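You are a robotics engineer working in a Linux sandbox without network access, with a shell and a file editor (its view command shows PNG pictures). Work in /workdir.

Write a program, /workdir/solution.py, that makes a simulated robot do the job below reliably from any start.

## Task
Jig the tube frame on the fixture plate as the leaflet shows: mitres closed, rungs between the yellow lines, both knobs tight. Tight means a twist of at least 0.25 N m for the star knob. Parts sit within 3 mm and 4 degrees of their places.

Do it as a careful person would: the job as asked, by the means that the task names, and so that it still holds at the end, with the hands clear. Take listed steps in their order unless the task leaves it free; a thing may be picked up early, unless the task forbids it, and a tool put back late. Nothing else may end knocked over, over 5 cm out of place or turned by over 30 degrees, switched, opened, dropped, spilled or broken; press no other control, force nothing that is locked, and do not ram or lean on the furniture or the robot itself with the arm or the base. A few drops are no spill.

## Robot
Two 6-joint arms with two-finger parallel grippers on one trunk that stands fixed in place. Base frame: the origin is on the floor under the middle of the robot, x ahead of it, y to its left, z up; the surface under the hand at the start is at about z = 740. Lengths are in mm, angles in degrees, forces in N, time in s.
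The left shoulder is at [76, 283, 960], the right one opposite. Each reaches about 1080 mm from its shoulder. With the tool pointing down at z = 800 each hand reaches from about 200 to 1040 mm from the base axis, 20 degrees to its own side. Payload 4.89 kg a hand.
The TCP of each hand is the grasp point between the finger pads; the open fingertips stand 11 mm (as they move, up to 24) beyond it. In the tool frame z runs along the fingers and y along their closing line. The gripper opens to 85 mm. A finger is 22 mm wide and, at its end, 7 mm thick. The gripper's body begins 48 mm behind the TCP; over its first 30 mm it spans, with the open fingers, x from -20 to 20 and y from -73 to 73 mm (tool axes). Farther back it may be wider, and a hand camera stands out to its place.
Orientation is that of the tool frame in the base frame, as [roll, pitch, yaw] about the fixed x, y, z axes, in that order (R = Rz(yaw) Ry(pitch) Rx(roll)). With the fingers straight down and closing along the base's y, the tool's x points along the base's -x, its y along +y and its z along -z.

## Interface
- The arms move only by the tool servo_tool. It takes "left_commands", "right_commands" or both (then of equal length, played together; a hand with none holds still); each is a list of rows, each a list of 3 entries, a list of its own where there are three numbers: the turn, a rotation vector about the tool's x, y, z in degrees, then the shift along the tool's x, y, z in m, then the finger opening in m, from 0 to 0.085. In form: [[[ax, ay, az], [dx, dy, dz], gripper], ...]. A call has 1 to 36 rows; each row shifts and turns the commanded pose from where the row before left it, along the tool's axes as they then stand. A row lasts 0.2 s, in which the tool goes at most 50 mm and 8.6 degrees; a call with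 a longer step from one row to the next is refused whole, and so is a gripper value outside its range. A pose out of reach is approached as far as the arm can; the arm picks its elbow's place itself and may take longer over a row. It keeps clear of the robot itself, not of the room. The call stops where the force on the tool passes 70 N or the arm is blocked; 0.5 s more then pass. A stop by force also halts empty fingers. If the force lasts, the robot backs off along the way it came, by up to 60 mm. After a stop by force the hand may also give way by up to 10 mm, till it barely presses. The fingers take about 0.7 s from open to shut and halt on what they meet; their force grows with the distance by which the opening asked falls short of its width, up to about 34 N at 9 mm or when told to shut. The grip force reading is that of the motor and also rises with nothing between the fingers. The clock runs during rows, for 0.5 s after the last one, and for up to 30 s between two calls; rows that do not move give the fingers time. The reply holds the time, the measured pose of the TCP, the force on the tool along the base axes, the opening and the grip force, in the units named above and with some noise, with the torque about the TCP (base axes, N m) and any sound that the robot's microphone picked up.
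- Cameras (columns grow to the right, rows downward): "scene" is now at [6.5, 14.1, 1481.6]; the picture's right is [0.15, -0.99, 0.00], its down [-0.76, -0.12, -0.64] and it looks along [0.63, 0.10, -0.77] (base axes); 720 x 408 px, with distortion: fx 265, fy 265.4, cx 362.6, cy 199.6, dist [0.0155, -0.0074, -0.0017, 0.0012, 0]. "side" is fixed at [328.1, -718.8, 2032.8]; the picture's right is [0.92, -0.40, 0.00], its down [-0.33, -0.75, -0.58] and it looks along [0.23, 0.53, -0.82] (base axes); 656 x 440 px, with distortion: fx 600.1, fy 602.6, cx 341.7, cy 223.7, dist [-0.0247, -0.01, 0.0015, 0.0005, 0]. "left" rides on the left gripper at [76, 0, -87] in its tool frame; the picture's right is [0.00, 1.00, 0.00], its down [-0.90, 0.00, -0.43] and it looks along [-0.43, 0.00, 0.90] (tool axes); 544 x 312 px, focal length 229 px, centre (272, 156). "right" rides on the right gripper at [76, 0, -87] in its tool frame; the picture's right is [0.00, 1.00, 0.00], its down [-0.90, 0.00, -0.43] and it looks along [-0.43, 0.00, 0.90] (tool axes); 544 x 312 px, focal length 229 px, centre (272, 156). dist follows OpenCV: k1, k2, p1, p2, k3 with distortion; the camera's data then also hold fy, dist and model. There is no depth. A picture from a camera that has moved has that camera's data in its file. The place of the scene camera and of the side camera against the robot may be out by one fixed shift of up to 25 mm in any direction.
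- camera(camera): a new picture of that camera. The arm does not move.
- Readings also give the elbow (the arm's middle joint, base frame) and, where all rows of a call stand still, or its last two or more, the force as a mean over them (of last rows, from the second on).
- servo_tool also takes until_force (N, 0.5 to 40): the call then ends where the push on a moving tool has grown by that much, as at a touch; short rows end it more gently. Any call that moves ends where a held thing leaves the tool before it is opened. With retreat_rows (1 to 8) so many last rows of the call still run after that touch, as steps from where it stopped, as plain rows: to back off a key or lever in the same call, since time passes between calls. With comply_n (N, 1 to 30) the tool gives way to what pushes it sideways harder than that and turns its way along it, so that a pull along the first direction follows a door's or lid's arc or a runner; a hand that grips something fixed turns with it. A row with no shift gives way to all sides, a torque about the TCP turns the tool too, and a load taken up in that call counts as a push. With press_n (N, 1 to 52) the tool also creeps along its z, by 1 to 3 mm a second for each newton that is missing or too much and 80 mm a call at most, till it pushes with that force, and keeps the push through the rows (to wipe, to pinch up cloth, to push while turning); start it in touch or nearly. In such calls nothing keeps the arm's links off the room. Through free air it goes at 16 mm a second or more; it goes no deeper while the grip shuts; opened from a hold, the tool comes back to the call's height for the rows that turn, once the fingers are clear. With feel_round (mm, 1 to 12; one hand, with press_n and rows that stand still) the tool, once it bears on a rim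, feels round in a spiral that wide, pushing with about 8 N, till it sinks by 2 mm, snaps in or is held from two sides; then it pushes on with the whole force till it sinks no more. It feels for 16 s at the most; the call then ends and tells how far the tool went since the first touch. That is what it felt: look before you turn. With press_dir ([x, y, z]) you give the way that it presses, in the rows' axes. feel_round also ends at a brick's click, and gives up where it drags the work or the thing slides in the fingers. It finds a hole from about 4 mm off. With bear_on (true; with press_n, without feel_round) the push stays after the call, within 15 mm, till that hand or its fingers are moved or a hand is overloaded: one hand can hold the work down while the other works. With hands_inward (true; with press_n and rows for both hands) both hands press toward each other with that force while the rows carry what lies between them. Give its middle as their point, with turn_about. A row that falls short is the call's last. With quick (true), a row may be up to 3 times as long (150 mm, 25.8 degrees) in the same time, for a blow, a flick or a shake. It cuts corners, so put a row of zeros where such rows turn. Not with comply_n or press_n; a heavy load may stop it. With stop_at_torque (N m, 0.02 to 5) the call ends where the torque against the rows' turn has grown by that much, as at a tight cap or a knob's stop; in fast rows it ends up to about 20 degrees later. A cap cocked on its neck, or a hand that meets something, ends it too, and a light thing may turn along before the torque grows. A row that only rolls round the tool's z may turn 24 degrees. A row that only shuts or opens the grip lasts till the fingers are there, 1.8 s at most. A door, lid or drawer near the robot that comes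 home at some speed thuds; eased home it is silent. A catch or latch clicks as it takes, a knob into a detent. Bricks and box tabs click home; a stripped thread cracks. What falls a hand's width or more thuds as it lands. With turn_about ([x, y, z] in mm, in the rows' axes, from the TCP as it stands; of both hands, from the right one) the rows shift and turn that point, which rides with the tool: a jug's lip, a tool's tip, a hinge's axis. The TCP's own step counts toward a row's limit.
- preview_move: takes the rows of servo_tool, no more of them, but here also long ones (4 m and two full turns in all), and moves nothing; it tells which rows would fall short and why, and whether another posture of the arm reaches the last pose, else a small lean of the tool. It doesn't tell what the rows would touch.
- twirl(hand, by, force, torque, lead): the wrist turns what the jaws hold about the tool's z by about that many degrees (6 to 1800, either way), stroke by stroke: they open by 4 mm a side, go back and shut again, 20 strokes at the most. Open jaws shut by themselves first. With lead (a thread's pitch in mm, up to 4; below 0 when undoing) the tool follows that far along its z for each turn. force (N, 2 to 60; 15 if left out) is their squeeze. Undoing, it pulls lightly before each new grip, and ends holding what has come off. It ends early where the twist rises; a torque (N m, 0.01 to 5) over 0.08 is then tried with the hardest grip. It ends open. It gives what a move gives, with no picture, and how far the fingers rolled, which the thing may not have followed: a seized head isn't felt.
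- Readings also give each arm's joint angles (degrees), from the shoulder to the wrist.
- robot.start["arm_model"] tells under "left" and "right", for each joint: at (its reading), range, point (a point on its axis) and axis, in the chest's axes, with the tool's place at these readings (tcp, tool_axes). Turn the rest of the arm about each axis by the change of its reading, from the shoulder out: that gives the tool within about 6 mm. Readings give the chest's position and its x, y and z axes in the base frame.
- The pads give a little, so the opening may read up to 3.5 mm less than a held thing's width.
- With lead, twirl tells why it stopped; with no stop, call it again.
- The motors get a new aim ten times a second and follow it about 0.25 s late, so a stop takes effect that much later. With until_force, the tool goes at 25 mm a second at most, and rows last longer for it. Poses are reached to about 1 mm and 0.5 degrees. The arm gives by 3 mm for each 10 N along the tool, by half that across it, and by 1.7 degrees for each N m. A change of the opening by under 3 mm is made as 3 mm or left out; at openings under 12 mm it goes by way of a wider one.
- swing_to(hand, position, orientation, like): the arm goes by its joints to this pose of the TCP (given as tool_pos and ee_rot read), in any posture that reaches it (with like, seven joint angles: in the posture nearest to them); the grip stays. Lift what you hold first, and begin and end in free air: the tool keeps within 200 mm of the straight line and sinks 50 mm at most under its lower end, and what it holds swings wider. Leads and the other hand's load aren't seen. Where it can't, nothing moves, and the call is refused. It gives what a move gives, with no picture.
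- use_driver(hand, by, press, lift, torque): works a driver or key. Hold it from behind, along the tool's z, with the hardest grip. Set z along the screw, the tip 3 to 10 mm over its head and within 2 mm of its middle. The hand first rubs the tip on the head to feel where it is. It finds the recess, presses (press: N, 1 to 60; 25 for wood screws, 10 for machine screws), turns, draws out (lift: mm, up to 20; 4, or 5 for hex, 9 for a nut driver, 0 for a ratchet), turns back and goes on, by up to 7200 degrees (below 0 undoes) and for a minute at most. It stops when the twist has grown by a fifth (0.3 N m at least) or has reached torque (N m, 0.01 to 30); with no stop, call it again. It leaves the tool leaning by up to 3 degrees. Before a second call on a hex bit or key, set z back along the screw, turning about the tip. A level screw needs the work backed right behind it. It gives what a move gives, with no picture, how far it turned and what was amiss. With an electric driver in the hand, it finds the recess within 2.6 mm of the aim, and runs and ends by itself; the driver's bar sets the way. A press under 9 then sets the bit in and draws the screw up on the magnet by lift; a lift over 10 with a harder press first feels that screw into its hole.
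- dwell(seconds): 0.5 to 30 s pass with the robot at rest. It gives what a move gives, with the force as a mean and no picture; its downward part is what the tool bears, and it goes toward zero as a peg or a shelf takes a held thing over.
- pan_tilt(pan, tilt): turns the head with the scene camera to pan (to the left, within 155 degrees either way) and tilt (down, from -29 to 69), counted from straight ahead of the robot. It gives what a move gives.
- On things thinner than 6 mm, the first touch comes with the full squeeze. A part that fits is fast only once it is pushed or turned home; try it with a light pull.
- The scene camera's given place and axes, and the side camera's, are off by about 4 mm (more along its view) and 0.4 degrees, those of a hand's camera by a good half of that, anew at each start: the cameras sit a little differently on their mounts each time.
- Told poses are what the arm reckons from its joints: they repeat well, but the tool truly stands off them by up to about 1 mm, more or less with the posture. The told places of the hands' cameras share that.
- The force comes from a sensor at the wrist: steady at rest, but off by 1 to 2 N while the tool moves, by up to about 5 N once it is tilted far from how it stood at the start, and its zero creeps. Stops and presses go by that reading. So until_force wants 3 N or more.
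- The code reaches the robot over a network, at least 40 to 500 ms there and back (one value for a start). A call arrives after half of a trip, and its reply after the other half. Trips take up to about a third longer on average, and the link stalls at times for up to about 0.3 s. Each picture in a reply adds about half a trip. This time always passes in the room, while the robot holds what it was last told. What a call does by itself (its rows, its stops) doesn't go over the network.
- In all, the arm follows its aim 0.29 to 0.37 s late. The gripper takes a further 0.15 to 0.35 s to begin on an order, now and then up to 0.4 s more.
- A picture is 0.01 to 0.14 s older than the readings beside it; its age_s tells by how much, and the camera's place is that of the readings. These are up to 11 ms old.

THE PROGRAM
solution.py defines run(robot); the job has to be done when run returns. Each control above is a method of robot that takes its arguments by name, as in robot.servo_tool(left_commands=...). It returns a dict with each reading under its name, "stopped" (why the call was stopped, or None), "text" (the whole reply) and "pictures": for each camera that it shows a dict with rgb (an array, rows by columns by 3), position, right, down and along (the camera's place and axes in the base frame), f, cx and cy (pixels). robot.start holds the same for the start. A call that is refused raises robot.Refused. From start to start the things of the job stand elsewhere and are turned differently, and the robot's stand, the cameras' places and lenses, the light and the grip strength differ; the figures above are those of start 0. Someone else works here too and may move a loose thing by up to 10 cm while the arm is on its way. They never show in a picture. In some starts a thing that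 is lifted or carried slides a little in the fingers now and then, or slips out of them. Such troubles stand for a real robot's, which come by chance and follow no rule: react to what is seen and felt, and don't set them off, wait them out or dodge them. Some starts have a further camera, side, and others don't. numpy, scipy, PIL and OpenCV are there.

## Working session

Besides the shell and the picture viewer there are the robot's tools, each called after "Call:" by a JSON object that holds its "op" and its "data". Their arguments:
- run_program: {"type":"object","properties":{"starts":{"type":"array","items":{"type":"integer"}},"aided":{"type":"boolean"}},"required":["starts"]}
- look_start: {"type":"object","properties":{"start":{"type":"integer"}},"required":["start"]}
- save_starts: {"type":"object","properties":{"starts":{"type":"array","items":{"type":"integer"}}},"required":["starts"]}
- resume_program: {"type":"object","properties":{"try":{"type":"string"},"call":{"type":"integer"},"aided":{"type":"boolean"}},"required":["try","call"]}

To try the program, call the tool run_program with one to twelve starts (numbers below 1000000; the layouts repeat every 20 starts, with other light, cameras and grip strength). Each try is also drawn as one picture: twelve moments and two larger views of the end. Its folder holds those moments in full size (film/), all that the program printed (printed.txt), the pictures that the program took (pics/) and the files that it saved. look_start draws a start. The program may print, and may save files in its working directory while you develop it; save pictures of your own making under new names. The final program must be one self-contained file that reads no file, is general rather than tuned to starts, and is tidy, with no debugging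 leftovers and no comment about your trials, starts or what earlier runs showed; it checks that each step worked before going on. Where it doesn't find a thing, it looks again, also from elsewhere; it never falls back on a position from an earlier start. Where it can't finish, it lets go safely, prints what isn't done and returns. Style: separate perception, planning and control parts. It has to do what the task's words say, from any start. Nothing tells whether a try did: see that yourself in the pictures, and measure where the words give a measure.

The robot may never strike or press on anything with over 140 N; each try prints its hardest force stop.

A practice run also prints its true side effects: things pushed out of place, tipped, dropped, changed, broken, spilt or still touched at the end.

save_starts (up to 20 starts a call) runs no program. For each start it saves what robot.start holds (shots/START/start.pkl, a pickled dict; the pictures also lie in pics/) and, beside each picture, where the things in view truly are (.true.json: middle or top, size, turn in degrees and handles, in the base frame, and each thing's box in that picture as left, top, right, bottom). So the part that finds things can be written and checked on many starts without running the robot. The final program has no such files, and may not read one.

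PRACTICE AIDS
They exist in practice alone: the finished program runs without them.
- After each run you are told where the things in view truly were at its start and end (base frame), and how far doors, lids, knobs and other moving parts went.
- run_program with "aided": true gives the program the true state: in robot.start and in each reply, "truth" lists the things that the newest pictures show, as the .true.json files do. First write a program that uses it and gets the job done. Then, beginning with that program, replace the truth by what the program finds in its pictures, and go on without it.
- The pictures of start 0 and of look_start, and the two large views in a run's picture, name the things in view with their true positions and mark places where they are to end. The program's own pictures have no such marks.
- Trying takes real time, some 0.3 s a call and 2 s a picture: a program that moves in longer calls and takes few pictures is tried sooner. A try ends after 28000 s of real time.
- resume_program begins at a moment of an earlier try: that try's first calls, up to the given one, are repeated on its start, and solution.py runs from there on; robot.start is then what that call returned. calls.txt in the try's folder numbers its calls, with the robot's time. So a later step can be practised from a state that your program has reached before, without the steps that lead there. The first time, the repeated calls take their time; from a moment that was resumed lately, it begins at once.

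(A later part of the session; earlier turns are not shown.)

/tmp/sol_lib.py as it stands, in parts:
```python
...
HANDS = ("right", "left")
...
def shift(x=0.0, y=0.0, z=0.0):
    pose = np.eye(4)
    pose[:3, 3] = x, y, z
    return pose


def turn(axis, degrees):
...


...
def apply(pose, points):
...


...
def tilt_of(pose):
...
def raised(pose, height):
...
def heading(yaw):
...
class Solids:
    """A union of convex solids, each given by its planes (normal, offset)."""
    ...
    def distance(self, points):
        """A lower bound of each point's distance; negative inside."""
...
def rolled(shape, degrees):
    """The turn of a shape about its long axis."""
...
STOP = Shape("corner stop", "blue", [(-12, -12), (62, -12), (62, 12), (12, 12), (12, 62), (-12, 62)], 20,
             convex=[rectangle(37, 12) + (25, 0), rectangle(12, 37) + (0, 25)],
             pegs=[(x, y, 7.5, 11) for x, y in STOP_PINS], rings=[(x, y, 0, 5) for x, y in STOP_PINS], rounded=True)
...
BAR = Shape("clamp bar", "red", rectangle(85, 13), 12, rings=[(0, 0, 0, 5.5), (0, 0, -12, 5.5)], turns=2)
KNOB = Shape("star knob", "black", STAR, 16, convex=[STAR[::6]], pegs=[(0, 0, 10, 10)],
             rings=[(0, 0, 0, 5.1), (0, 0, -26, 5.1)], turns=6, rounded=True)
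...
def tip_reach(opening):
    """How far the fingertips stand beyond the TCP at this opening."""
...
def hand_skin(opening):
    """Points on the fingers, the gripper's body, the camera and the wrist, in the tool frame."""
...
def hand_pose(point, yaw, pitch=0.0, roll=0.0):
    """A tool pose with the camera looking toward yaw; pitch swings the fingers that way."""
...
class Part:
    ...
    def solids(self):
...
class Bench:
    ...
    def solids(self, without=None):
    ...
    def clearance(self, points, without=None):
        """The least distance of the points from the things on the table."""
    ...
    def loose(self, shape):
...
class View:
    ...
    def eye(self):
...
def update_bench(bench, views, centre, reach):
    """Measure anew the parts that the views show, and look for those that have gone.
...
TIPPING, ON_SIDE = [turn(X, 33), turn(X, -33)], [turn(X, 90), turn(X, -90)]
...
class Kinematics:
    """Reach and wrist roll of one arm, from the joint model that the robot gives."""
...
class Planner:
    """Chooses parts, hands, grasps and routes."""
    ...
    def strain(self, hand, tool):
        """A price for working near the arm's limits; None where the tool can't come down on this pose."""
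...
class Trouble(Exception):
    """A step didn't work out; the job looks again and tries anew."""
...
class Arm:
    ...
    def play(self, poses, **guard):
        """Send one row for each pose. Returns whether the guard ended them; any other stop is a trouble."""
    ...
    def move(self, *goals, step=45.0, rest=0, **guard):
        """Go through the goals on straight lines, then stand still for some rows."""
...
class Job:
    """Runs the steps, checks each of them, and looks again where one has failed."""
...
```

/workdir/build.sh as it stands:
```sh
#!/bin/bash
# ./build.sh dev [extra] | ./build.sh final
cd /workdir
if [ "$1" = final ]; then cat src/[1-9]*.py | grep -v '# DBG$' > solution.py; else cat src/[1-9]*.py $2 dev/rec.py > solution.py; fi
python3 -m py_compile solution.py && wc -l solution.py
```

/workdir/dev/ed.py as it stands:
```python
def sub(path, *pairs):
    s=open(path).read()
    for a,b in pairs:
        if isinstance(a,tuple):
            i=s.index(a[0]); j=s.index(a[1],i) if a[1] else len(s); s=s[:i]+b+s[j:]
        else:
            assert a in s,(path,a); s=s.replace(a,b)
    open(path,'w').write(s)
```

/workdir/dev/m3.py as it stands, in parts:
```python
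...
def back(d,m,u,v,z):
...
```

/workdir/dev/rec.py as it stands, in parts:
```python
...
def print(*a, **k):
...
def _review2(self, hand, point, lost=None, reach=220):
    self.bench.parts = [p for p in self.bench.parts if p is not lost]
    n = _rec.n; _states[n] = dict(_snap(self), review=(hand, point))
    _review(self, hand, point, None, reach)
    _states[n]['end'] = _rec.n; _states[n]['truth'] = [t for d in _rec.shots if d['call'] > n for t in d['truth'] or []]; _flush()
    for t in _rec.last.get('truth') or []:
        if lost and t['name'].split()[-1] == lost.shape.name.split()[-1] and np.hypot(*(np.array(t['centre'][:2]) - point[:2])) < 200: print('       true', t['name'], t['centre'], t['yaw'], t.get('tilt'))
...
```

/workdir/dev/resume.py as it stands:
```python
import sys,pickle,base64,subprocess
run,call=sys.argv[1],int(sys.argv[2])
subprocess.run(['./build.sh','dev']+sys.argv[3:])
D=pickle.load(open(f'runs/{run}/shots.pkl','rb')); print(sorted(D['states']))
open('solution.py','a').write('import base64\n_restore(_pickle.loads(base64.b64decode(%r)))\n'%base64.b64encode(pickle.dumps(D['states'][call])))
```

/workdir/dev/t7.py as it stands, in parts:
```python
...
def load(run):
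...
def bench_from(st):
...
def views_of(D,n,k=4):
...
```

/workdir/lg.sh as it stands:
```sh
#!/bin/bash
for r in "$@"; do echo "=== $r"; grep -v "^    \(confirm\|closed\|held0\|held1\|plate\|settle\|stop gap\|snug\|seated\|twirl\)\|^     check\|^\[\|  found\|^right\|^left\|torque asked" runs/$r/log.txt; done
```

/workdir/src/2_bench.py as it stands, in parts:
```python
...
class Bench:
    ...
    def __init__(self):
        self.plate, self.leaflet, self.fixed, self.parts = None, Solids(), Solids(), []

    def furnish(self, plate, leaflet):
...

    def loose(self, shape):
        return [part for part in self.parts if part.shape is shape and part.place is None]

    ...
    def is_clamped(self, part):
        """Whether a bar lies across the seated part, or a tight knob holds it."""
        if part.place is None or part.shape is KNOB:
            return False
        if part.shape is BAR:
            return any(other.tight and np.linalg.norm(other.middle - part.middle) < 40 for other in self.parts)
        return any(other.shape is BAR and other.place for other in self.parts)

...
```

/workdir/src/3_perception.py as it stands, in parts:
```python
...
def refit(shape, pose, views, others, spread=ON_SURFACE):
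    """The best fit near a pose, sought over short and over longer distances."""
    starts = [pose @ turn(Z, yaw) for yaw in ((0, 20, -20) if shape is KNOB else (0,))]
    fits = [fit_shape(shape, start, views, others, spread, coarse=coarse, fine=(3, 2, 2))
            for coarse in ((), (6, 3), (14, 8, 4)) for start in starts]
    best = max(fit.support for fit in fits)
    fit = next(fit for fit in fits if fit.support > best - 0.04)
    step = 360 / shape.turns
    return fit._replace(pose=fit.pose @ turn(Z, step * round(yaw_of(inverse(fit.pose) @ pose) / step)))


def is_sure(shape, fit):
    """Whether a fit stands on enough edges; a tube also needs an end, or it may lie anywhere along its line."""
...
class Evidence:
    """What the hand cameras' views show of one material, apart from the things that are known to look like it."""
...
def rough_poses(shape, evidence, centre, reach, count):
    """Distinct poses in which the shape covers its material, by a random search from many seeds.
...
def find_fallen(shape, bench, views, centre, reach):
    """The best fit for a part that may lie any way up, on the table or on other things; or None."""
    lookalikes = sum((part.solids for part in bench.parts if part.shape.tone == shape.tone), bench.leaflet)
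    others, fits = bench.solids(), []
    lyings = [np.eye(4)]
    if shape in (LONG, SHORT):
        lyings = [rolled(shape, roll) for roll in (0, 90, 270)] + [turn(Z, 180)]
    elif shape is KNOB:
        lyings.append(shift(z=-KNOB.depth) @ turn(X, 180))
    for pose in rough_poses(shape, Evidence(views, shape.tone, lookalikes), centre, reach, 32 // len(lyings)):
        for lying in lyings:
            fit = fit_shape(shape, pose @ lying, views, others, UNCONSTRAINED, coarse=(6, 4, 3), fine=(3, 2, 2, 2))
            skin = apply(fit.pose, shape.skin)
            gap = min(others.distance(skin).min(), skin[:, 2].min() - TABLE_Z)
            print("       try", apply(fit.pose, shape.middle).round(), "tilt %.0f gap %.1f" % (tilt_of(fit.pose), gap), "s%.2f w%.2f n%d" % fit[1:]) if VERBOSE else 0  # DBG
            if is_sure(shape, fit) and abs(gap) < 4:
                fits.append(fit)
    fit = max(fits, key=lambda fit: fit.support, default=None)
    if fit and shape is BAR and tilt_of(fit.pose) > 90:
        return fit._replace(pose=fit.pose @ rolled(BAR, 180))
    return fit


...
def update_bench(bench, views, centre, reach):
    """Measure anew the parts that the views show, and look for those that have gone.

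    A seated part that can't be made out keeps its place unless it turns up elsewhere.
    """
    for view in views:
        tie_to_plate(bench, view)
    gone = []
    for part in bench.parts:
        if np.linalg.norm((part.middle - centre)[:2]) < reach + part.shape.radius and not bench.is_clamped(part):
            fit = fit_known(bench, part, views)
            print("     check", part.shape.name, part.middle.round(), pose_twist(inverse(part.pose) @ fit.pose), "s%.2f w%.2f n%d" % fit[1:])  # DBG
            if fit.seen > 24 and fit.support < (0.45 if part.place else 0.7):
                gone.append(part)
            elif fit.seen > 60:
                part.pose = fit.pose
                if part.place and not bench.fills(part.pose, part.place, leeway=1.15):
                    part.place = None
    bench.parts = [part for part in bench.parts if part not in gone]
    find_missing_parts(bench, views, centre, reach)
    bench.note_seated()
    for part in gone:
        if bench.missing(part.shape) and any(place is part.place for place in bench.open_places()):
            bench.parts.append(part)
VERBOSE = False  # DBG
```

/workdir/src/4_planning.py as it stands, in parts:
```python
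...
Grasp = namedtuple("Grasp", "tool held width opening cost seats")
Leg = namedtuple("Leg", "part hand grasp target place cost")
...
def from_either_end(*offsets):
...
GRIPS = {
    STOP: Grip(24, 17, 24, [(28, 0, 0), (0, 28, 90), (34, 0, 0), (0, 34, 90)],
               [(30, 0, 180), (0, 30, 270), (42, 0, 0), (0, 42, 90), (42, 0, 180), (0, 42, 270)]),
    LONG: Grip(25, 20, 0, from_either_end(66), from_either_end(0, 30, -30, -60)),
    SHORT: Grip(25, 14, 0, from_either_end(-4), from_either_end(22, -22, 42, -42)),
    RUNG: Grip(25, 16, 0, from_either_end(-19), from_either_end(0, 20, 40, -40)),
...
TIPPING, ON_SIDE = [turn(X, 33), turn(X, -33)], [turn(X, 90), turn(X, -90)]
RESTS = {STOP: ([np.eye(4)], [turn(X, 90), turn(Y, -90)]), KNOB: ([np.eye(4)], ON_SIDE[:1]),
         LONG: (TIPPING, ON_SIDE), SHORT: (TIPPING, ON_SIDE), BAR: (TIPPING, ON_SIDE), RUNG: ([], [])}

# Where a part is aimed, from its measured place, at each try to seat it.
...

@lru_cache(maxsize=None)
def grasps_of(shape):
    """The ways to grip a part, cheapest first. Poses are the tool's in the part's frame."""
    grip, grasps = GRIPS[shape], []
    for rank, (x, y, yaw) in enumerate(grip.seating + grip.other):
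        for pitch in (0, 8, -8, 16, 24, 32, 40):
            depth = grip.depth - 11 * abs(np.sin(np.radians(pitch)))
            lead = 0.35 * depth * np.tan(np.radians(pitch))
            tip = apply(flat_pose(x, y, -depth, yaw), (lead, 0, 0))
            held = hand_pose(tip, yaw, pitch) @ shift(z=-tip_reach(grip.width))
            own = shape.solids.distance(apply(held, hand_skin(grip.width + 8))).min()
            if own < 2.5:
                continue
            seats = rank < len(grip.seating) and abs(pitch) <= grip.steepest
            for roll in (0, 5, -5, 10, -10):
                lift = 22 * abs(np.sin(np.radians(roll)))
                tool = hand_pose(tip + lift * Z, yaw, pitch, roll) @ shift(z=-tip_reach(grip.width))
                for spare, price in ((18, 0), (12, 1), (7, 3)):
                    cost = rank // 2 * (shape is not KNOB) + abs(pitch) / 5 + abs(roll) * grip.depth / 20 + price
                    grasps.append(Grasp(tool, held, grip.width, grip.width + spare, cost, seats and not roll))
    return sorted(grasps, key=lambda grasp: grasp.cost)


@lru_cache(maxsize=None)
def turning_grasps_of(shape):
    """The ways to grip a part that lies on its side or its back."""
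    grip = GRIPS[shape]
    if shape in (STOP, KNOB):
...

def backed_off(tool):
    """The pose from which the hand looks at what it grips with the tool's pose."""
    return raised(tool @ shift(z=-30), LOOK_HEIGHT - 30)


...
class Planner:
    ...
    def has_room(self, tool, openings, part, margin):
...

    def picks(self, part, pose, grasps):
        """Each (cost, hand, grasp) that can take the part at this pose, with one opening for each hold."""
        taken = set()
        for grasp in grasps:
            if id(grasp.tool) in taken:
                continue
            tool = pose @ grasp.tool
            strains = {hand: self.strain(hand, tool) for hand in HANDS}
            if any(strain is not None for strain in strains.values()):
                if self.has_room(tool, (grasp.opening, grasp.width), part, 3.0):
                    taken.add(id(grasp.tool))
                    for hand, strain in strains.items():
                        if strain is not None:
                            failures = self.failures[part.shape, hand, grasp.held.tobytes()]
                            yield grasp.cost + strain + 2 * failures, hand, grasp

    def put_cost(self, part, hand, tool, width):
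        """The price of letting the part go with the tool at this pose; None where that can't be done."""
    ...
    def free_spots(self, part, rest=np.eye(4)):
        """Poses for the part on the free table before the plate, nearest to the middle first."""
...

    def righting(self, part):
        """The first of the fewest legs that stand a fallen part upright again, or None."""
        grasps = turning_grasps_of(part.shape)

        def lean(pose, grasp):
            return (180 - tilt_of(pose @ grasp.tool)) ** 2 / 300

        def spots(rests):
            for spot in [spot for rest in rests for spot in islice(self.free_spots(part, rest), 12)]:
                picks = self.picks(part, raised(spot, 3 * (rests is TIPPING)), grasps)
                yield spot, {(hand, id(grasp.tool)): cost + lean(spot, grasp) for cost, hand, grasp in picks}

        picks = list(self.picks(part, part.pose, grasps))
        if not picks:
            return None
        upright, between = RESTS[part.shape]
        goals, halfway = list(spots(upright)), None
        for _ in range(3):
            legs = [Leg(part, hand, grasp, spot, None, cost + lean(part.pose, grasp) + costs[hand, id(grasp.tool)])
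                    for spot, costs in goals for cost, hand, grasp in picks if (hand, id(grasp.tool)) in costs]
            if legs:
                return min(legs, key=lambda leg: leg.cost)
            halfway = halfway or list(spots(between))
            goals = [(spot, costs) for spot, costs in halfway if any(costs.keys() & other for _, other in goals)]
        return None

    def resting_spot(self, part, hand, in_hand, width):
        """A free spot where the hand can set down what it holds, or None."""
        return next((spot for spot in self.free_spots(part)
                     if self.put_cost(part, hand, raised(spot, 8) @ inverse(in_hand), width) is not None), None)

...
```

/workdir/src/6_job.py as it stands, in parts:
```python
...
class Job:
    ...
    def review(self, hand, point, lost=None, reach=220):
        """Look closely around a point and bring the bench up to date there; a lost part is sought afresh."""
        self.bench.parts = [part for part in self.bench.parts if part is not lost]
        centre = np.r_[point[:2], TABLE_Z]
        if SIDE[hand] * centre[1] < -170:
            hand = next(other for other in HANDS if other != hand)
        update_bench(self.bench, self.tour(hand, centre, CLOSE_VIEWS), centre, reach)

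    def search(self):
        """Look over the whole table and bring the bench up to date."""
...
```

```bash
cd /workdir && cat > /tmp/e5.py <<'E'
import sys; sys.path.insert(0,'dev')
from ed import sub
sub('src/4_planning.py',
(('@lru_cache(maxsize=None)\ndef turning_grasps_of','def backed_off'),'''@lru_cache(maxsize=None)
def turning_grasps_of(shape):
    """The ways to grip a part that lies on its side or its back."""
    width, pitches, middle = GRIPS[shape].width, range(-180, 180, 15), -shape.depth / 2
    if shape is KNOB:
        holds = [(hand_pose((0, 0, middle), yaw, pitch) @ shift(aside, 0, beyond), 35 if yaw % 60 == 0 else width, price)
                 for yaw, pitch in product(range(0, 360, 30), pitches)
                 for aside, beyond, price in ((0, 6, 0), (0, -2, 2), (7, -2, 4), (-7, -2, 4))]
        holds += [(hand_pose((0, 0, -shape.depth - 5), yaw, pitch) @ shift(z=2), 20, 5)
                  for yaw, pitch in product(range(0, 360, 30), pitches)]
    elif shape is STOP:
        holds = [(hand_pose((x, y, middle), yaw + end, pitch) @ shift(z=beyond), width, price)
                 for x, y, yaw in ((32, 0, 0), (0, 32, 90), (48, 0, 0), (0, 48, 90))
                 for end, pitch in product((0, 180), pitches) for beyond, price in ((6, 0), (-2, 2))]
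    else:
        height = shape.outline[:, 1].max() + middle - 8
        holds = [(rolled(shape, roll) @ hand_pose((x, y, height), yaw), shape.depth, 0)
                 for roll in (90, -90) for x, y, yaw in from_either_end(0, 25, -25)]
    grasps = []
    for tip, width, price in holds:
        tool = tip @ shift(z=-tip_reach(width))
        if shape.solids.distance(apply(tool, hand_skin(width + 8))).min() > 1.5:
            grasps += [Grasp(tool, tool, width, width + spare, price + extra, False) for spare, extra in ((18, 0), (10, 2))]
    return grasps


'''),
('''    def picks(self, part, pose, grasps):''','''    def picks(self, part, pose, grasps, margin=3.0):'''),
('''                if self.has_room(tool, (grasp.opening, grasp.width), part, 3.0):''','''                if self.has_room(tool, (grasp.opening, grasp.width), part, margin):'''),
(('    def righting(self, part):','    def resting_spot('),'''    def righting(self, part, pose=None, most_legs=3):
        """The first of the fewest legs that stand a fallen part upright again, or None."""
        pose = part.pose if pose is None else pose
        picks = list(self.picks(part, pose, turning_grasps_of(part.shape), margin=1.5))

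        def lean(tool):
            return (180 - tilt_of(tool)) ** 2 / 300

        def legs(rests):
            """The best leg to each of some free spots, the cheapest first."""
            found = []
            for spot in [spot for rest in rests for spot in islice(self.free_spots(part, rest), 12)] if picks else ():
                options = sorted((Leg(part, hand, grasp, spot, None, cost + lean(pose @ grasp.tool) + lean(spot @ grasp.held))
                                  for cost, hand, grasp in picks), key=lambda leg: leg.cost)
                for leg in options:
                    extra = self.put_cost(part, leg.hand, raised(spot, 3 * (rests is TIPPING)) @ leg.grasp.held, leg.grasp.width)
                    if extra is not None:
                        found.append(leg._replace(cost=leg.cost + extra))
                        break
            return sorted(found, key=lambda leg: leg.cost)

        upright, between = RESTS[part.shape]
        finishing = legs(upright)
        if finishing or most_legs == 1:
            return next(iter(finishing), None)
        halfway = legs(between)[:4]
        return next((leg for count in range(1, most_legs) for leg in halfway if self.righting(part, leg.target, count)), None)

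'''))
E
python3 /tmp/e5.py; python3 dev/t10.py 015_start4 387 | grep -v check; python3 dev/t10.py 013_start15 116 | grep -v check
```

```text
  found star knob []
  fallen star knob [697.2  27.3 794.9] tilt 141.5 s0.76 w1.00 n199
NONE 2.3206372261047363
  found corner stop []
  fallen corner stop [570.4  17.1 775.2] tilt 64.0 s0.86 w1.00 n602
far left corner stop right from [570.44  17.1  775.19] 64 tool tilt 56.01198637105841 to [559.58   0.   755.5 ] 0 7.999999999999972 None cost 1.9 0.4s
far left corner stop left from [559.58   0.   755.5 ] 0 tool tilt 0.0 to [849.77 199.71 766.3 ] 0 0.0 SEAT cost 0.1 0.0s
```

```bash
cd /workdir && cat > /tmp/q.py <<'E'
import sys; sys.path.insert(0,'dev')
from t7 import *
run,n='015_start4',387; D=load(run); st=D['states'][n]; b=bench_from(st)
V,T=views_of(D,n); update_bench(b,V,np.r_[st['review'][1][:2],740],220)
P=Planner(b,{h:Kinematics(D['start'],h) for h in HANDS})
part=b.loose(KNOB)[0]; G=turning_grasps_of(KNOB); print(len(G))
R=[]
for g in G:
    tool=part.pose@g.tool
    if tilt_of(tool)<120: continue
    pts=np.vstack([apply(tool,hand_skin(o)) for o in (g.opening,g.width)])
    R.append((round(b.clearance(pts,part),1),g.width,g.opening,g.cost,round(180-tilt_of(tool)),tool[:3,1].round(2),tool[:3,2].round(2),[P.strain(h,tool) is not None for h in HANDS]))
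for r in sorted(R,key=lambda r:-r[0])[:14]: print(r)
print(len(list(P.picks(part,part.pose,G,1.5))))
print([apply(s,KNOB.middle) for s in islice(P.free_spots(part,ON_SIDE[0]),3)])
E
python3 /tmp/q.py | grep -v check
```

```text
  found star knob []
  fallen star knob [697.2  27.3 794.9] tilt 141.5 s0.76 w1.00 n199
2328
(np.float64(6.6), 35, 53, 4, 9, array([-0.99, -0.08, -0.06]), array([ 0.04,  0.15, -0.99]), [True, True])
(np.float64(6.6), 35, 45, 6, 9, array([-0.99, -0.08, -0.06]), array([ 0.04,  0.15, -0.99]), [True, True])
(np.float64(5.9), 35, 53, 4, 9, array([0.99, 0.08, 0.06]), array([ 0.04,  0.15, -0.99]), [True, True])
(np.float64(5.9), 35, 45, 6, 9, array([0.99, 0.08, 0.06]), array([ 0.04,  0.15, -0.99]), [True, True])
(np.float64(5.5), 35, 45, 6, 24, array([0.99, 0.08, 0.06]), array([ 0.02,  0.4 , -0.92]), [True, True])
(np.float64(5.3), 35, 45, 6, 24, array([-0.99, -0.08, -0.06]), array([ 0.02,  0.4 , -0.92]), [True, True])
(np.float64(4.6), 35, 53, 4, 24, array([0.99, 0.08, 0.06]), array([ 0.02,  0.4 , -0.92]), [True, True])
(np.float64(4.6), 35, 53, 4, 24, array([-0.99, -0.08, -0.06]), array([ 0.02,  0.4 , -0.92]), [True, True])
(np.float64(3.9), 35, 53, 2, 7, array([0.99, 0.08, 0.06]), array([ 0.07, -0.11, -0.99]), [True, True])
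(np.float64(3.9), 35, 45, 4, 7, array([0.99, 0.08, 0.06]), array([ 0.07, -0.11, -0.99]), [True, True])
(np.float64(3.9), 35, 53, 2, 7, array([-0.99, -0.08, -0.06]), array([ 0.07, -0.11, -0.99]), [True, True])
(np.float64(3.9), 35, 45, 4, 7, array([-0.99, -0.08, -0.06]), array([ 0.07, -0.11, -0.99]), [True, True])
(np.float64(3.1), 35, 53, 4, 7, array([0.99, 0.08, 0.06]), array([ 0.07, -0.11, -0.99]), [True, True])
(np.float64(3.1), 35, 45, 6, 7, array([0.99, 0.08, 0.06]), array([ 0.07, -0.11, -0.99]), [True, True])
30
[array([459.7 ,   0.  , 756.91]), array([459.7 ,   0.  , 756.91]), array([459.7 ,   0.  , 756.91])]
```

```bash
cd /workdir && cat > /tmp/e6.py <<'E'
import sys; sys.path.insert(0,'dev')
from ed import sub
sub('src/4_planning.py',
('''RESTS = {STOP: ([np.eye(4)], [turn(X, 90), turn(Y, -90)]), KNOB: ([np.eye(4)], ON_SIDE[:1]),
''','''RESTS = {STOP: ([np.eye(4)], [turn(X, 90), turn(Y, -90)]),
         KNOB: ([np.eye(4)], [turn(X, 90) @ turn(Z, yaw) for yaw in range(0, 360, 30)]),
'''))
E
python3 /tmp/e6.py; python3 dev/t10.py 015_start4 387 | grep -v check; python3 dev/resume.py 015_start4 387
```

```text
  found star knob []
  fallen star knob [697.2  27.3 794.9] tilt 141.5 s0.76 w1.00 n199
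left star knob left from [697.17  27.3  794.87] 142 tool tilt 7.392408515448977 to [459.7    0.   759.53] 90 45.0 None cost 9.0 2.3s
left star knob right from [459.7    0.   759.53] 90 tool tilt 58.0 to [459.7 180.  753. ] 0 32.0 None cost 7.2 1.9s
left star knob right from [459.7 180.  753. ] 0 tool tilt 0.0 to [674.66  -0.08 811.37] 0 0.0 SEAT cost 0.0 0.1s
1888 solution.py
[42, 59, 74, 89, 105, 122, 141, 144, 161, 179, 196, 212, 220, 237, 253, 308, 316, 334, 342, 350, 363, 371, 387, 395]
```

Call:
{"op": "resume_program", "data": {"try": "015_start4", "call": 387, "aided": true}}

```text
start 4: the program ran to its end; ended at 1498 s after 192 calls; force stops 0; side effects: none; picture: runs/019_start4/film.png
truly, at the start (base frame, mm): corner stop middle [712.0, -504.0, 756.0], turned 161.0 degrees; corner stop middle [607.0, -468.0, 756.0], turned -85.0 degrees; corner stop middle [469.0, -349.0, 756.0], turned -117.0 degrees; corner stop middle [440.0, -481.0, 756.0], turned 13.0 degrees; long mitred tube middle [767.0, 149.0, 752.0], turned 6.0 degrees; short mitred tube middle [640.0, 264.0, 752.0], turned 0.0 degrees; square-cut rung middle [851.0, 274.0, 752.0], turned 5.0 degrees; red clamp bar middle [854.0, 4.0, 746.0], turned -84.0 degrees; long mitred tube middle [795.0, 217.0, 752.0], turned -2.0 degrees; short mitred tube middle [622.0, 349.0, 752.0], turned 21.0 degrees; square-cut rung middle [889.0, 336.0, 752.0], turned 8.0 degrees; red clamp bar middle [844.0, -197.0, 746.0], turned -87.0 degrees; star knob middle [715.0, -327.0, 753.0], turned -115.0 degrees; star knob middle [841.0, -472.0, 753.0], turned 81.0 degrees
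truly, at the end (base frame, mm): corner stop middle [600.0, -250.0, 766.0], turned 180.0 degrees; corner stop middle [750.0, -250.0, 766.0], turned -90.0 degrees; corner stop middle [600.0, 50.0, 766.0], turned 90.0 degrees; corner stop middle [750.0, 50.0, 766.0], turned 0.0 degrees; long mitred tube middle [751.0, -100.0, 774.0], turned 90.0 degrees; short mitred tube middle [675.0, -249.0, 774.0], turned 0.0 degrees; square-cut rung middle [676.0, -150.0, 774.0], turned 0.0 degrees; red clamp bar middle [675.0, -1.0, 793.0], turned 0.0 degrees; long mitred tube middle [599.0, -99.0, 774.0], turned -90.0 degrees; short mitred tube middle [675.0, 51.0, 774.0], turned 180.0 degrees; square-cut rung middle [676.0, -50.0, 774.0], turned 0.0 degrees; red clamp bar middle [675.0, -199.0, 793.0], turned 180.0 degrees; star knob middle [675.0, -200.0, 812.0], turned 158.0 degrees; star knob middle [696.0, 27.0, 795.0], turned -21.0 degrees
```

```bash
cd /workdir && grep -v "check\|settle by" runs/019_start4/log.txt | cut -c1-200
```

```text
  found star knob []
  fallen star knob [697.3  27.3 795. ] tilt 141.6 s0.77 w1.00 n199
[9] left star knob: left stage cost 9.0 [697.  27. 795.]
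    confirm [ 0.12 -0.57 -0.4 ] s0.82 w1.00 n56
    closed w39.2 [ 0.8 -0.2  0.4] [0.04 0.12 0.01] [-0.51  0.38  0.56 -0.08  0.04  0.01]
Looking again, as the grip missed.
  TROUBLE 16 ('star knob', array([697.,  27., 795.]))
  found star knob []
  fallen star knob [697.1  27.4 794.7] tilt 141.5 s0.79 w1.00 n201
       true star knob [697.0, 27.0, 795.0] -20.0 141
[26] left star knob: right stage cost 9.1 [697.  27. 795.]
    confirm [-0.49 -0.3  -0.02] s0.80 w1.00 n54
    closed w39.2 [-0.8  0.3  0.2] [ 0.01 -0.11 -0.02] [ 0.19 -0.47  0.18  0.05 -0.05 -0.07]
Looking again, as the grip missed.
  TROUBLE 33 ('star knob', array([697.,  27., 795.]))
  found star knob []
  fallen star knob [697.   27.4 794.7] tilt 140.6 s0.72 w1.00 n204
       true star knob [697.0, 27.0, 795.0] -20.0 142
[43] left star knob: left stage cost 8.9 [697.  27. 795.]
    confirm [-0.33  0.02 -0.03] s0.81 w1.00 n55
    closed w39.2 [ 0.5 -0.1 -0.2] [0.   0.07 0.01] [-0.09  0.06 -0.07  0.06 -0.05  0.04]
Looking again, as the grip missed.
  TROUBLE 50 ('star knob', array([697.,  28., 795.]))
  found star knob []
  fallen star knob [696.7  27.4 794.4] tilt 142.1 s0.77 w1.00 n200
       true star knob [697.0, 27.0, 795.0] -21.0 142
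[60] left star knob: right stage cost 9.1 [697.  27. 794.]
    confirm [ -1.97   3.11 -10.15] s0.74 w1.00 n54
Looking again, as there is no room for the fingers.
  TROUBLE 62 ('star knob', array([698.,  26., 794.]))
  found star knob []
  fallen star knob [696.3  27.7 794.5] tilt 140.2 s0.72 w1.00 n198
       true star knob [697.0, 27.0, 795.0] -21.0 142
[72] left star knob: left stage cost 6.4 [696.  28. 795.]
    confirm [ -0.12   1.44 -16.44] s0.83 w1.00 n25
Looking again, as there is no room for the fingers.
  TROUBLE 74 ('star knob', array([697.,  28., 795.]))
  found star knob []
  fallen star knob [696.8  27.5 794.4] tilt 141.7 s0.74 w1.00 n202
       true star knob [697.0, 27.0, 795.0] -21.0 142
[83] left star knob: left stage cost 9.2 [697.  28. 794.]
    confirm [-0.01  0.2   0.44] s0.86 w1.00 n56
    closed w39.2 [ 0.5  0.  -0.3] [0.02 0.06 0.02] [-0.1   0.61  0.12  0.09 -0.11  0.15]
Looking again, as the grip missed.
  TROUBLE 90 ('star knob', array([697.,  28., 794.]))
  found star knob []
       true star knob [696.0, 27.0, 795.0] -21.0 142
  found star knob []
  found star knob []
  found star knob []
  fallen star knob [ 778.1 -188.8  781.1] tilt 100.2 s0.61 w0.88 n101
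  found star knob []
Stopped, as no star knob can be found and gripped.
Not done: left star knob
rss 289 cpu 81
```

```bash
cd /workdir && cat > /tmp/e7.py <<'E'
import sys; sys.path.insert(0,'dev')
from ed import sub
sub('src/4_planning.py',
('@ shift(aside, 0, beyond), 35 if yaw % 60 == 0 else width, price)','@ shift(aside, 0, beyond), width, price)'))
sub('src/3_perception.py',
('''    """The best fit near a pose, sought over short and over longer distances."""''','''    """The best fit near a pose, sought over short and over longer distances; a far one has to be clearly better."""'''),
('''    best = max(fit.support for fit in fits)
    fit = next(fit for fit in fits if fit.support > best - 0.04)
''','''    moves = [np.linalg.norm(apply(fit.pose - pose, shape.middle)) for fit in fits]
    merits = [fit.support - np.clip(0.04 * (move - 1.5), 0, 0.15) for fit, move in zip(fits, moves)]
    fit = next(fit for fit, merit in zip(fits, merits) if merit > max(merits) - 0.04)
'''),
('''    for pose in rough_poses(shape, Evidence(views, shape.tone, lookalikes), centre, reach, 32 // len(lyings)):
''','''    guesses = rough_poses(shape, Evidence(views, shape.tone, lookalikes), centre, reach, 32 // len(lyings))
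    for pose in guesses + [part.pose for part in bench.gone if part.shape is shape]:
'''),
('            if is_sure(shape, fit) and abs(gap) < 4:','            if is_sure(shape, fit) and fit.support > 0.67 and abs(gap) < 4:'),
('''    bench.parts = [part for part in bench.parts if part not in gone]
''','''    for part in gone:
        bench.lose(part)
'''))
sub('src/2_bench.py',
('''        self.plate, self.leaflet, self.fixed, self.parts = None, Solids(), Solids(), []
''','''        self.plate, self.leaflet, self.fixed = None, Solids(), Solids()
        self.parts, self.gone = [], []
'''),
('''    def loose(self, shape):''','''    def lose(self, part):
        """Take a part off the bench; where it was last seen stays a hint for the search."""
        if part in self.parts:
            self.parts.remove(part)
            self.gone = self.gone[-3:] + [part]

    def loose(self, shape):'''))
sub('src/6_job.py',
('''        self.bench.parts = [part for part in self.bench.parts if part is not lost]
''','''        self.bench.lose(lost)
'''))
sub('dev/rec.py',('    self.bench.parts = [p for p in self.bench.parts if p is not lost]\n','    self.bench.lose(lost)\n'))
E
python3 /tmp/e7.py; python3 dev/resume.py 015_start4 387
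```

```text
1898 solution.py
[42, 59, 74, 89, 105, 122, 141, 144, 161, 179, 196, 212, 220, 237, 253, 308, 316, 334, 342, 350, 363, 371, 387, 395]
```

Call:
{"op": "resume_program", "data": {"try": "015_start4", "call": 387, "aided": true}}

```text
start 4: the program ran to its end; ended at 1347 s after 77 calls; force stops 0; side effects: none; picture: runs/020_start4/film.png
truly, at the start (base frame, mm): corner stop middle [712.0, -504.0, 756.0], turned 161.0 degrees; corner stop middle [607.0, -468.0, 756.0], turned -85.0 degrees; corner stop middle [469.0, -349.0, 756.0], turned -117.0 degrees; corner stop middle [440.0, -481.0, 756.0], turned 13.0 degrees; long mitred tube middle [767.0, 149.0, 752.0], turned 6.0 degrees; short mitred tube middle [640.0, 264.0, 752.0], turned 0.0 degrees; square-cut rung middle [851.0, 274.0, 752.0], turned 5.0 degrees; red clamp bar middle [854.0, 4.0, 746.0], turned -84.0 degrees; long mitred tube middle [795.0, 217.0, 752.0], turned -2.0 degrees; short mitred tube middle [622.0, 349.0, 752.0], turned 21.0 degrees; square-cut rung middle [889.0, 336.0, 752.0], turned 8.0 degrees; red clamp bar middle [844.0, -197.0, 746.0], turned -87.0 degrees; star knob middle [715.0, -327.0, 753.0], turned -115.0 degrees; star knob middle [841.0, -472.0, 753.0], turned 81.0 degrees
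truly, at the end (base frame, mm): corner stop middle [600.0, -250.0, 766.0], turned 180.0 degrees; corner stop middle [750.0, -250.0, 766.0], turned -90.0 degrees; corner stop middle [600.0, 50.0, 766.0], turned 90.0 degrees; corner stop middle [750.0, 50.0, 766.0], turned 0.0 degrees; long mitred tube middle [751.0, -100.0, 774.0], turned 90.0 degrees; short mitred tube middle [675.0, -249.0, 774.0], turned 0.0 degrees; square-cut rung middle [676.0, -150.0, 774.0], turned 0.0 degrees; red clamp bar middle [675.0, 0.0, 793.0], turned 0.0 degrees; long mitred tube middle [599.0, -99.0, 774.0], turned -90.0 degrees; short mitred tube middle [675.0, 50.0, 774.0], turned 180.0 degrees; square-cut rung middle [676.0, -50.0, 774.0], turned 0.0 degrees; red clamp bar middle [675.0, -199.0, 793.0], turned 180.0 degrees; star knob middle [675.0, -200.0, 812.0], turned 158.0 degrees; star knob middle [675.0, 0.0, 812.0], turned -168.0 degrees
```

```bash
cd /workdir && grep -v "check\|settle by" runs/020_start4/log.txt | cut -c1-200
```

```text
  found star knob []
  fallen star knob [697.3  27.3 794.8] tilt 142.3 s0.78 w1.00 n200
[9] left star knob: left stage cost 9.1 [697.  27. 795.]
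    confirm [-0.13 -0.48 -0.93] s0.82 w1.00 n55
    closed w39.2 [1.3 0.8 0.4] [-0.11  0.13  0.01] [-0.41 -0.57  0.42  0.01  0.29  0.16]
    held0 [ 0.6   0.01 -0.2   0.06 -0.21  0.29] s0.85 w1.00 n28
  found star knob []
  fallen star knob [460.9   1.2 758.8] tilt 90.2 s1.00 w1.00 n161
       true star knob [461.0, 1.0, 760.0] 58.0 90
[28] left clamp bar: left direct cost 0.0 [674.  -1. 792.]
    confirm [-0.61  0.18 -0.  ] s0.97 w1.00 n162
    closed w25.9 [0.1 1.7 0.9] [0.   0.   0.04] [-0.15  0.06  0.26  0.   -0.3  -0.04]
    held0 [ 0.13  0.09  0.1  -0.01  0.42  0.02] s0.93 w1.00 n138
    held1 [ 0.02 -0.15  3.28 -0.03  1.13  0.07] s1.00 w1.00 n149 w25.9 [ 0.4  0.  -1.2] [0.01 0.06 0.02]
    plate [-0.12 -0.21  0.07 -0.03 -0.   -0.02] s0.99 w1.00 n239
    settle [-0.28  0.01  0.48] [-0.17 -0.13  0.08]
    stop gap -0.1 [-0.57 -0.04 -0.09 -0.17 -0.03 -0.08] [ 0.3 -0.2  0.1] [ 0.05 -0.01  0.04]
    seated [-0.72  0.04 -0.11] s0.92 w1.00 n174
[44] left star knob: right stage cost 6.7 [461.   1. 759.]
    confirm [ 0.49 -0.45 -0.  ] s1.00 w1.00 n59
    closed w39.2 [-2.7  0.1  0.8] [ 0.01 -0.19  0.05] [ 0.6   0.34  0.34  0.33 -0.13 -0.04]
    held0 [-0.5   0.45 -0.22 -0.02 -0.3   0.43] s0.90 w1.00 n62
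[56] left star knob: left direct cost 0.0 [ 460. -180.  753.]
    confirm [ 1.22 -0.5  -1.05] s1.00 w1.00 n47
    closed w39.2 [0.8 0.4 0.2] [-0.03  0.1   0.03] [-0.26  0.31 -0.5  -0.    0.    0.05]
    held0 [ 0.27 -0.05  0.29 -0.08  0.36 -0.37] s0.91 w1.00 n52
    held1 [ 0.24 -0.19  0.27 -0.06  0.37 -0.23] s1.00 w1.00 n52 w39.2 [ 0.8  0.8 -0.7] [-0.11  0.11  0.02]
    plate [ 0.11 -0.12  0.07 -0.04 -0.    0.01] s0.98 w1.00 n295
    settle [0.15 0.01 0.03] [0.24 0.22 0.1 ]
    stop gap 9.7 [ 0.12  0.32  9.67 -0.31  0.1  -0.1 ] [0.7 0.7 0.2] [-0.07  0.13  0.01]
    pull 0.0 [ 1.8  3.5 -8.1]
    slid 0.3
    twirl [675.2  -0.1 839.4] : 1010.0 strokes: 7
    twirl [674.4  -0.2 837. ] : 900.0 strokes: 6
   [74] twirl stopped: the twist at the wrist rose to the torque asked for
    twirl [674.9  -0.1 836.6] : 253.0 strokes: 4 stopped: the twist at the wrist rose to the torque asked for
    seated [ 0.11 -0.07 13.38] s1.00 w1.00 n50
The frame is jigged and both knobs are tight.
rss 161 cpu 14
```

```bash
cd /workdir && head -20 runs/020_start4/log.txt | cut -c1-200; grep -h "     check" runs/015_*/log.txt | sed 's/\[[^]]*\] \[/[/' | python3 -c "
import sys,re,numpy as np
from collections import defaultdict
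np.set_printoptions(precision=2,suppress=True,linewidth=200)
D=defaultdict(list)
for l in sys.stdin:
    m=re.match(r'\s+check (.*?) \[(.*?)\] s([\d.]+) w([\d.]+) n(\d+)',l)
    v=[float(x) for x in m.group(2).split()]
    D[m.group(1)].append([np.hypot(v[0],v[1]),abs(v[5]),float(m.group(3)),float(m.group(5))])
for k,a in D.items():
    a=np.array(a); b=a[a[:,3]>60]; print(k,len(a),len(b),'d',np.percentile(b[:,0],[50,90,100]),'yaw',np.percentile(b[:,1],[50,90,100]),'s',np.percentile(b[:,2],[0,10,50]))
"
```

```text
     check clamp bar [674.  -0. 792.] [-0.21  0.2   0.03 -0.    0.   -0.16] s0.92 w1.00 n680
     check clamp bar [ 676. -199.  792.] [-0.76 -0.07  0.   -0.    0.    0.15] s0.84 w1.00 n292
     check star knob [ 675. -200.  811.] [-0.02  0.18 -0.   -0.    0.   -0.48] s0.92 w1.00 n118
  found star knob []
  fallen star knob [697.3  27.3 794.8] tilt 142.3 s0.78 w1.00 n200
[9] left star knob: left stage cost 9.1 [697.  27. 795.]
    confirm [-0.13 -0.48 -0.93] s0.82 w1.00 n55
    closed w39.2 [1.3 0.8 0.4] [-0.11  0.13  0.01] [-0.41 -0.57  0.42  0.01  0.29  0.16]
    held0 [ 0.6   0.01 -0.2   0.06 -0.21  0.29] s0.85 w1.00 n28
     check clamp bar [675.  -1. 792.] [ 0.77 -0.08 -0.   -0.    0.   -8.14] s0.96 w1.00 n302
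     check clamp bar [ 675. -199.  792.] [-0.08 -0.07 -0.   -0.   -0.   -0.23] s0.98 w0.00 n32
  found star knob []
  fallen star knob [460.9   1.2 758.8] tilt 90.2 s1.00 w1.00 n161
       true star knob [461.0, 1.0, 760.0] 58.0 90
[28] left clamp bar: left direct cost 0.0 [674.  -1. 792.]
    confirm [-0.61  0.18 -0.  ] s0.97 w1.00 n162
    closed w25.9 [0.1 1.7 0.9] [0.   0.   0.04] [-0.15  0.06  0.26  0.   -0.3  -0.04]
    held0 [ 0.13  0.09  0.1  -0.01  0.42  0.02] s0.93 w1.00 n138
    held1 [ 0.02 -0.15  3.28 -0.03  1.13  0.07] s1.00 w1.00 n149 w25.9 [ 0.4  0.  -1.2] [0.01 0.06 0.02]
    plate [-0.12 -0.21  0.07 -0.03 -0.   -0.02] s0.99 w1.00 n239
corner stop 29 29 d [0.35 0.81 0.98] yaw [0.13 0.34 0.43] s [0.73 0.82 0.91]
long tube 14 14 d [0.44 1.24 1.68] yaw [0.03 0.08 0.14] s [0.88 0.96 1.  ]
short tube 13 13 d [0.18 0.36 0.46] yaw [0.13 0.28 0.34] s [0.91 0.97 1.  ]
rung 12 12 d [0.13 0.3  0.37] yaw [0.05 0.16 0.18] s [0.97 0.98 1.  ]
clamp bar 24 24 d [0.44 1.31 2.62] yaw [0.06 0.17 0.2 ] s [0.74 0.88 0.97]
star knob 8 7 d [0.41 0.69 1.1 ] yaw [ 0.43 11.37 26.96] s [0.44 0.7  0.93]
```

```bash
cd /workdir && cat > /tmp/e8.py <<'E'
import sys; sys.path.insert(0,'dev')
from ed import sub
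sub('src/2_bench.py',
('''        """Whether a bar lies across the seated part, or a tight knob holds it."""
        if part.place is None or part.shape is KNOB:
            return False
        if part.shape is BAR:
''','''        """Whether a bar lies across the seated part, or a tight knob holds it."""
        if part.place is None:
            return False
        if part.shape in (BAR, KNOB):
'''))
E
python3 /tmp/e8.py; cat > dev/t_drop.py <<'E'

_rng = [None]; _drops = Counter(); HARD = False
_travel = Job.travel
def _travel2(self, arm, goal):
    if _rng[0] is None: _rng[0] = np.random.default_rng(int(abs(self.robot.start['left_tool_pos'][0] + self.robot.start['right_tool_pos'][1]) * 1000 + self.robot.start['pictures']['scene']['rgb'].sum()))
    rng = _rng[0]
    if arm.part and _drops[arm.part.shape.name] < 2 and rng.random() < 0.5:
        _drops[arm.part.shape.name] += 1
        route = self.planner.route(arm.hand, arm.command, goal, max(arm.width, arm.opening), arm.part, arm.in_hand)
        if route:
            cut = max(2, int(len(route) * rng.uniform(0.3, 1.0)))
            arm.move(*route[:cut], step=26)
            if HARD:
                arm.move(raised(arm.command, 20 + 0.5 * arm.part.shape.radius)); c = arm.command[:3, 3]
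                arm.move(shift(*c) @ turn(heading(rng.uniform(0, 360)), rng.uniform(20, 45)) @ shift(*-c) @ arm.command)
            name = arm.part.shape.name; print('  DROP', name, arm.part.middle.round())
            arm.part = None; arm.opening = min(85, arm.grip_width + 25)
            if HARD: arm.play([arm.command] * 3)
            else: arm.move(*(route[cut:cut + 2] or route[-1:]), step=26, rest=2)
            raise Trouble(f"the {name} has been dropped on purpose")
    return _travel(self, arm, goal)
Job.travel = _travel2
E
sed -i 's/\\|torque asked"/\\|torque asked\\|    pull 0\\|    pull -0\\|    slid\\|on purpose\\|TROUBLE"/' lg.sh; ./build.sh dev dev/t_drop.py
```

```text
1920 solution.py
```

Call:
{"op": "run_program", "data": {"starts": [18,19,0,1], "aided": true}}

```text
start 18: the program ran to its end; ended at 1367 s after 562 calls; force stops 0; side effects: none; picture: runs/021_start18/film.png
truly, at the start (base frame, mm): corner stop middle [480.0, -199.0, 756.0], turned 72.0 degrees; corner stop middle [552.0, -498.0, 756.0], turned -156.0 degrees; corner stop middle [715.0, -259.0, 756.0], turned 19.0 degrees; corner stop middle [677.0, -461.0, 756.0], turned 50.0 degrees; long mitred tube middle [688.0, 247.0, 752.0], turned 4.0 degrees; short mitred tube middle [640.0, 377.0, 752.0], turned 0.0 degrees; square-cut rung middle [812.0, 376.0, 752.0], turned 1.0 degrees; red clamp bar middle [853.0, 86.0, 746.0], turned -91.0 degrees; long mitred tube middle [691.0, 311.0, 752.0], turned 3.0 degrees; short mitred tube middle [635.0, 470.0, 752.0], turned 15.0 degrees; square-cut rung middle [826.0, 446.0, 752.0], turned -10.0 degrees; red clamp bar middle [855.0, -151.0, 746.0], turned 100.0 degrees; star knob middle [835.0,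 -281.0, 753.0], turned -84.0 degrees; star knob middle [840.0, -365.0, 753.0], turned -160.0 degrees; tube frame leaflet middle [1007.0, -66.0, 873.0], turned -92.0 degrees
truly, at the end (base frame, mm): corner stop middle [600.0, -150.0, 766.0], turned -180.0 degrees; corner stop middle [750.0, -150.0, 766.0], turned -90.0 degrees; corner stop middle [750.0, 150.0, 766.0], turned 0.0 degrees; corner stop middle [600.0, 150.0, 766.0], turned 90.0 degrees; long mitred tube middle [599.0, 0.0, 774.0], turned -90.0 degrees; short mitred tube middle [675.0, 149.0, 774.0], turned 180.0 degrees; square-cut rung middle [676.0, -51.0, 774.0], turned 0.0 degrees; red clamp bar middle [674.0, 100.0, 793.0], turned 0.0 degrees; long mitred tube middle [751.0, 0.0, 774.0], turned 90.0 degrees; short mitred tube middle [675.0, -149.0, 774.0], turned 0.0 degrees; square-cut rung middle [676.0, 49.0, 774.0], turned 0.0 degrees; red clamp bar middle [674.0, -100.0, 793.0], turned -180.0 degrees; star knob middle [753.0, -66.0, 807.0], turned 0.0 degrees; star knob middle [675.0, -100.0, 812.0], turned -150.0 degrees

start 19: the program ran to its end; ended at 1151 s after 426 calls; force stops 0; side effects: none; picture: runs/021_start19/film.png
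truly, at the start (base frame, mm): corner stop middle [564.0, -326.0, 756.0], turned -63.0 degrees; corner stop middle [1009.0, -388.0, 756.0], turned -88.0 degrees; corner stop middle [932.0, -485.0, 756.0], turned 96.0 degrees; corner stop middle [725.0, -365.0, 756.0], turned 107.0 degrees; long mitred tube middle [692.0, 199.0, 752.0], turned 4.0 degrees; short mitred tube middle [690.0, 314.0, 752.0], turned 0.0 degrees; square-cut rung middle [872.0, 314.0, 752.0], turned 0.0 degrees; red clamp bar middle [898.0, 61.0, 746.0], turned -87.0 degrees; long mitred tube middle [779.0, 266.0, 752.0], turned 2.0 degrees; short mitred tube middle [695.0, 422.0, 752.0], turned -161.0 degrees; square-cut rung middle [905.0, 405.0, 752.0], turned 19.0 degrees; red clamp bar middle [891.0, -130.0, 746.0], turned -87.0 degrees; star knob middle [843.0, -290.0, 753.0], turned -66.0 degrees; star knob middle [923.0, -389.0, 753.0], turned -83.0 degrees
truly, at the end (base frame, mm): corner stop middle [650.0, 100.0, 766.0], turned 90.0 degrees; corner stop middle [800.0, 100.0, 766.0], turned 0.0 degrees; corner stop middle [800.0, -200.0, 766.0], turned -90.0 degrees; corner stop middle [650.0, -200.0, 766.0], turned -180.0 degrees; long mitred tube middle [801.0, -50.0, 774.0], turned 90.0 degrees; short mitred tube middle [725.0, 99.0, 774.0], turned 180.0 degrees; square-cut rung middle [724.0, -100.0, 774.0], turned 0.0 degrees; red clamp bar middle [725.0, 50.0, 793.0], turned 0.0 degrees; long mitred tube middle [649.0, -50.0, 774.0], turned -90.0 degrees; short mitred tube middle [725.0, -199.0, 774.0], turned 0.0 degrees; square-cut rung middle [725.0, -1.0, 774.0], turned 0.0 degrees; red clamp bar middle [724.0, -150.0, 793.0], turned -180.0 degrees; star knob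 middle [725.0, -150.0, 812.0], turned 24.0 degrees; star knob middle [725.0, 50.0, 812.0], turned -100.0 degrees

start 0: the program ran to its end; ended at 1296 s after 420 calls; force stops 0; side effects: none; picture: runs/021_start0/film.png
truly, at the start (base frame, mm): corner stop middle [460.0, -152.0, 756.0], turned 140.0 degrees; corner stop middle [803.0, -384.0, 756.0], turned 123.0 degrees; corner stop middle [674.0, -358.0, 756.0], turned -150.0 degrees; corner stop middle [697.0, -221.0, 756.0], turned -77.0 degrees; long mitred tube middle [618.0, 286.0, 752.0], turned 3.0 degrees; short mitred tube middle [569.0, 422.0, 752.0], turned 3.0 degrees; square-cut rung middle [807.0, 421.0, 752.0], turned 9.0 degrees; red clamp bar middle [859.0, 147.0, 746.0], turned -94.0 degrees; long mitred tube middle [731.0, 359.0, 752.0], turned -4.0 degrees; short mitred tube middle [643.0, 518.0, 752.0], turned -14.0 degrees; square-cut rung middle [881.0, 484.0, 752.0], turned -13.0 degrees; red clamp bar middle [845.0, -55.0, 746.0], turned -90.0 degrees; star knob middle [783.0, -170.0, 753.0], turned -22.0 degrees; star knob middle [796.0, -268.0, 753.0], turned 60.0 degrees
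truly, at the end (base frame, mm): corner stop middle [750.0, -100.0, 766.0], turned -90.0 degrees; corner stop middle [750.0, 200.0, 766.0], turned 0.0 degrees; corner stop middle [600.0, -100.0, 766.0], turned -180.0 degrees; corner stop middle [600.0, 200.0, 766.0], turned 90.0 degrees; long mitred tube middle [599.0, 50.0, 774.0], turned -90.0 degrees; short mitred tube middle [675.0, -99.0, 774.0], turned 0.0 degrees; square-cut rung middle [675.0, 100.0, 774.0], turned 0.0 degrees; red clamp bar middle [675.0, -50.0, 793.0], turned 0.0 degrees; long mitred tube middle [751.0, 50.0, 774.0], turned 90.0 degrees; short mitred tube middle [675.0, 199.0, 774.0], turned 180.0 degrees; square-cut rung middle [674.0, -1.0, 774.0], turned 0.0 degrees; red clamp bar middle [676.0, 150.0, 793.0], turned -180.0 degrees; star knob middle [675.0, -50.0, 812.0], turned -153.0 degrees; star knob middle [675.0, 150.0, 812.0], turned 86.0 degrees

start 1: the program ran to its end; ended at 4633 s after 2065 calls; force stops 0; side effects: none; picture: runs/021_start1/film.png
truly, at the start (base frame, mm): corner stop middle [744.0, -458.0, 756.0], turned 162.0 degrees; corner stop middle [522.0, -329.0, 756.0], turned 23.0 degrees; corner stop middle [735.0, -313.0, 756.0], turned 79.0 degrees; corner stop middle [889.0, -452.0, 756.0], turned 115.0 degrees; long mitred tube middle [797.0, 305.0, 752.0], turned -1.0 degrees; short mitred tube middle [730.0, 412.0, 752.0], turned 4.0 degrees; square-cut rung middle [971.0, 406.0, 752.0], turned -4.0 degrees; red clamp bar middle [956.0, 134.0, 746.0], turned -95.0 degrees; long mitred tube middle [866.0, 355.0, 752.0], turned -2.0 degrees; short mitred tube middle [742.0, 518.0, 752.0], turned 4.0 degrees; square-cut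 rung middle [906.0, 492.0, 752.0], turned -29.0 degrees; red clamp bar middle [933.0, -79.0, 746.0], turned -96.0 degrees; star knob middle [964.0, -216.0, 753.0], turned -124.0 degrees; star knob middle [852.0, -220.0, 753.0], turned -69.0 degrees
truly, at the end (base frame, mm): corner stop middle [700.0, 201.0, 766.0], turned 90.0 degrees; corner stop middle [850.0, 201.0, 766.0], turned 0.0 degrees; corner stop middle [700.0, -100.0, 766.0], turned -180.0 degrees; corner stop middle [850.0, -100.0, 766.0], turned -90.0 degrees; long mitred tube middle [851.0, 51.0, 774.0], turned 90.0 degrees; short mitred tube middle [775.0, -100.0, 774.0], turned -180.0 degrees; square-cut rung middle [558.0, 1.0, 752.0], turned -180.0 degrees; red clamp bar middle [794.0, 28.0, 788.0], turned -38.0 degrees; long mitred tube middle [699.0, 51.0, 774.0], turned 90.0 degrees; short mitred tube middle [775.0, 200.0, 774.0], turned -180.0 degrees; square-cut rung middle [774.0, 1.0, 774.0], turned 0.0 degrees; red clamp bar middle [933.0, -79.0, 746.0], turned -96.0 degrees; star knob middle [964.0, -216.0, 753.0], turned -124.0 degrees; star knob middle [852.0, -220.0, 753.0], turned -69.0 degrees
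```

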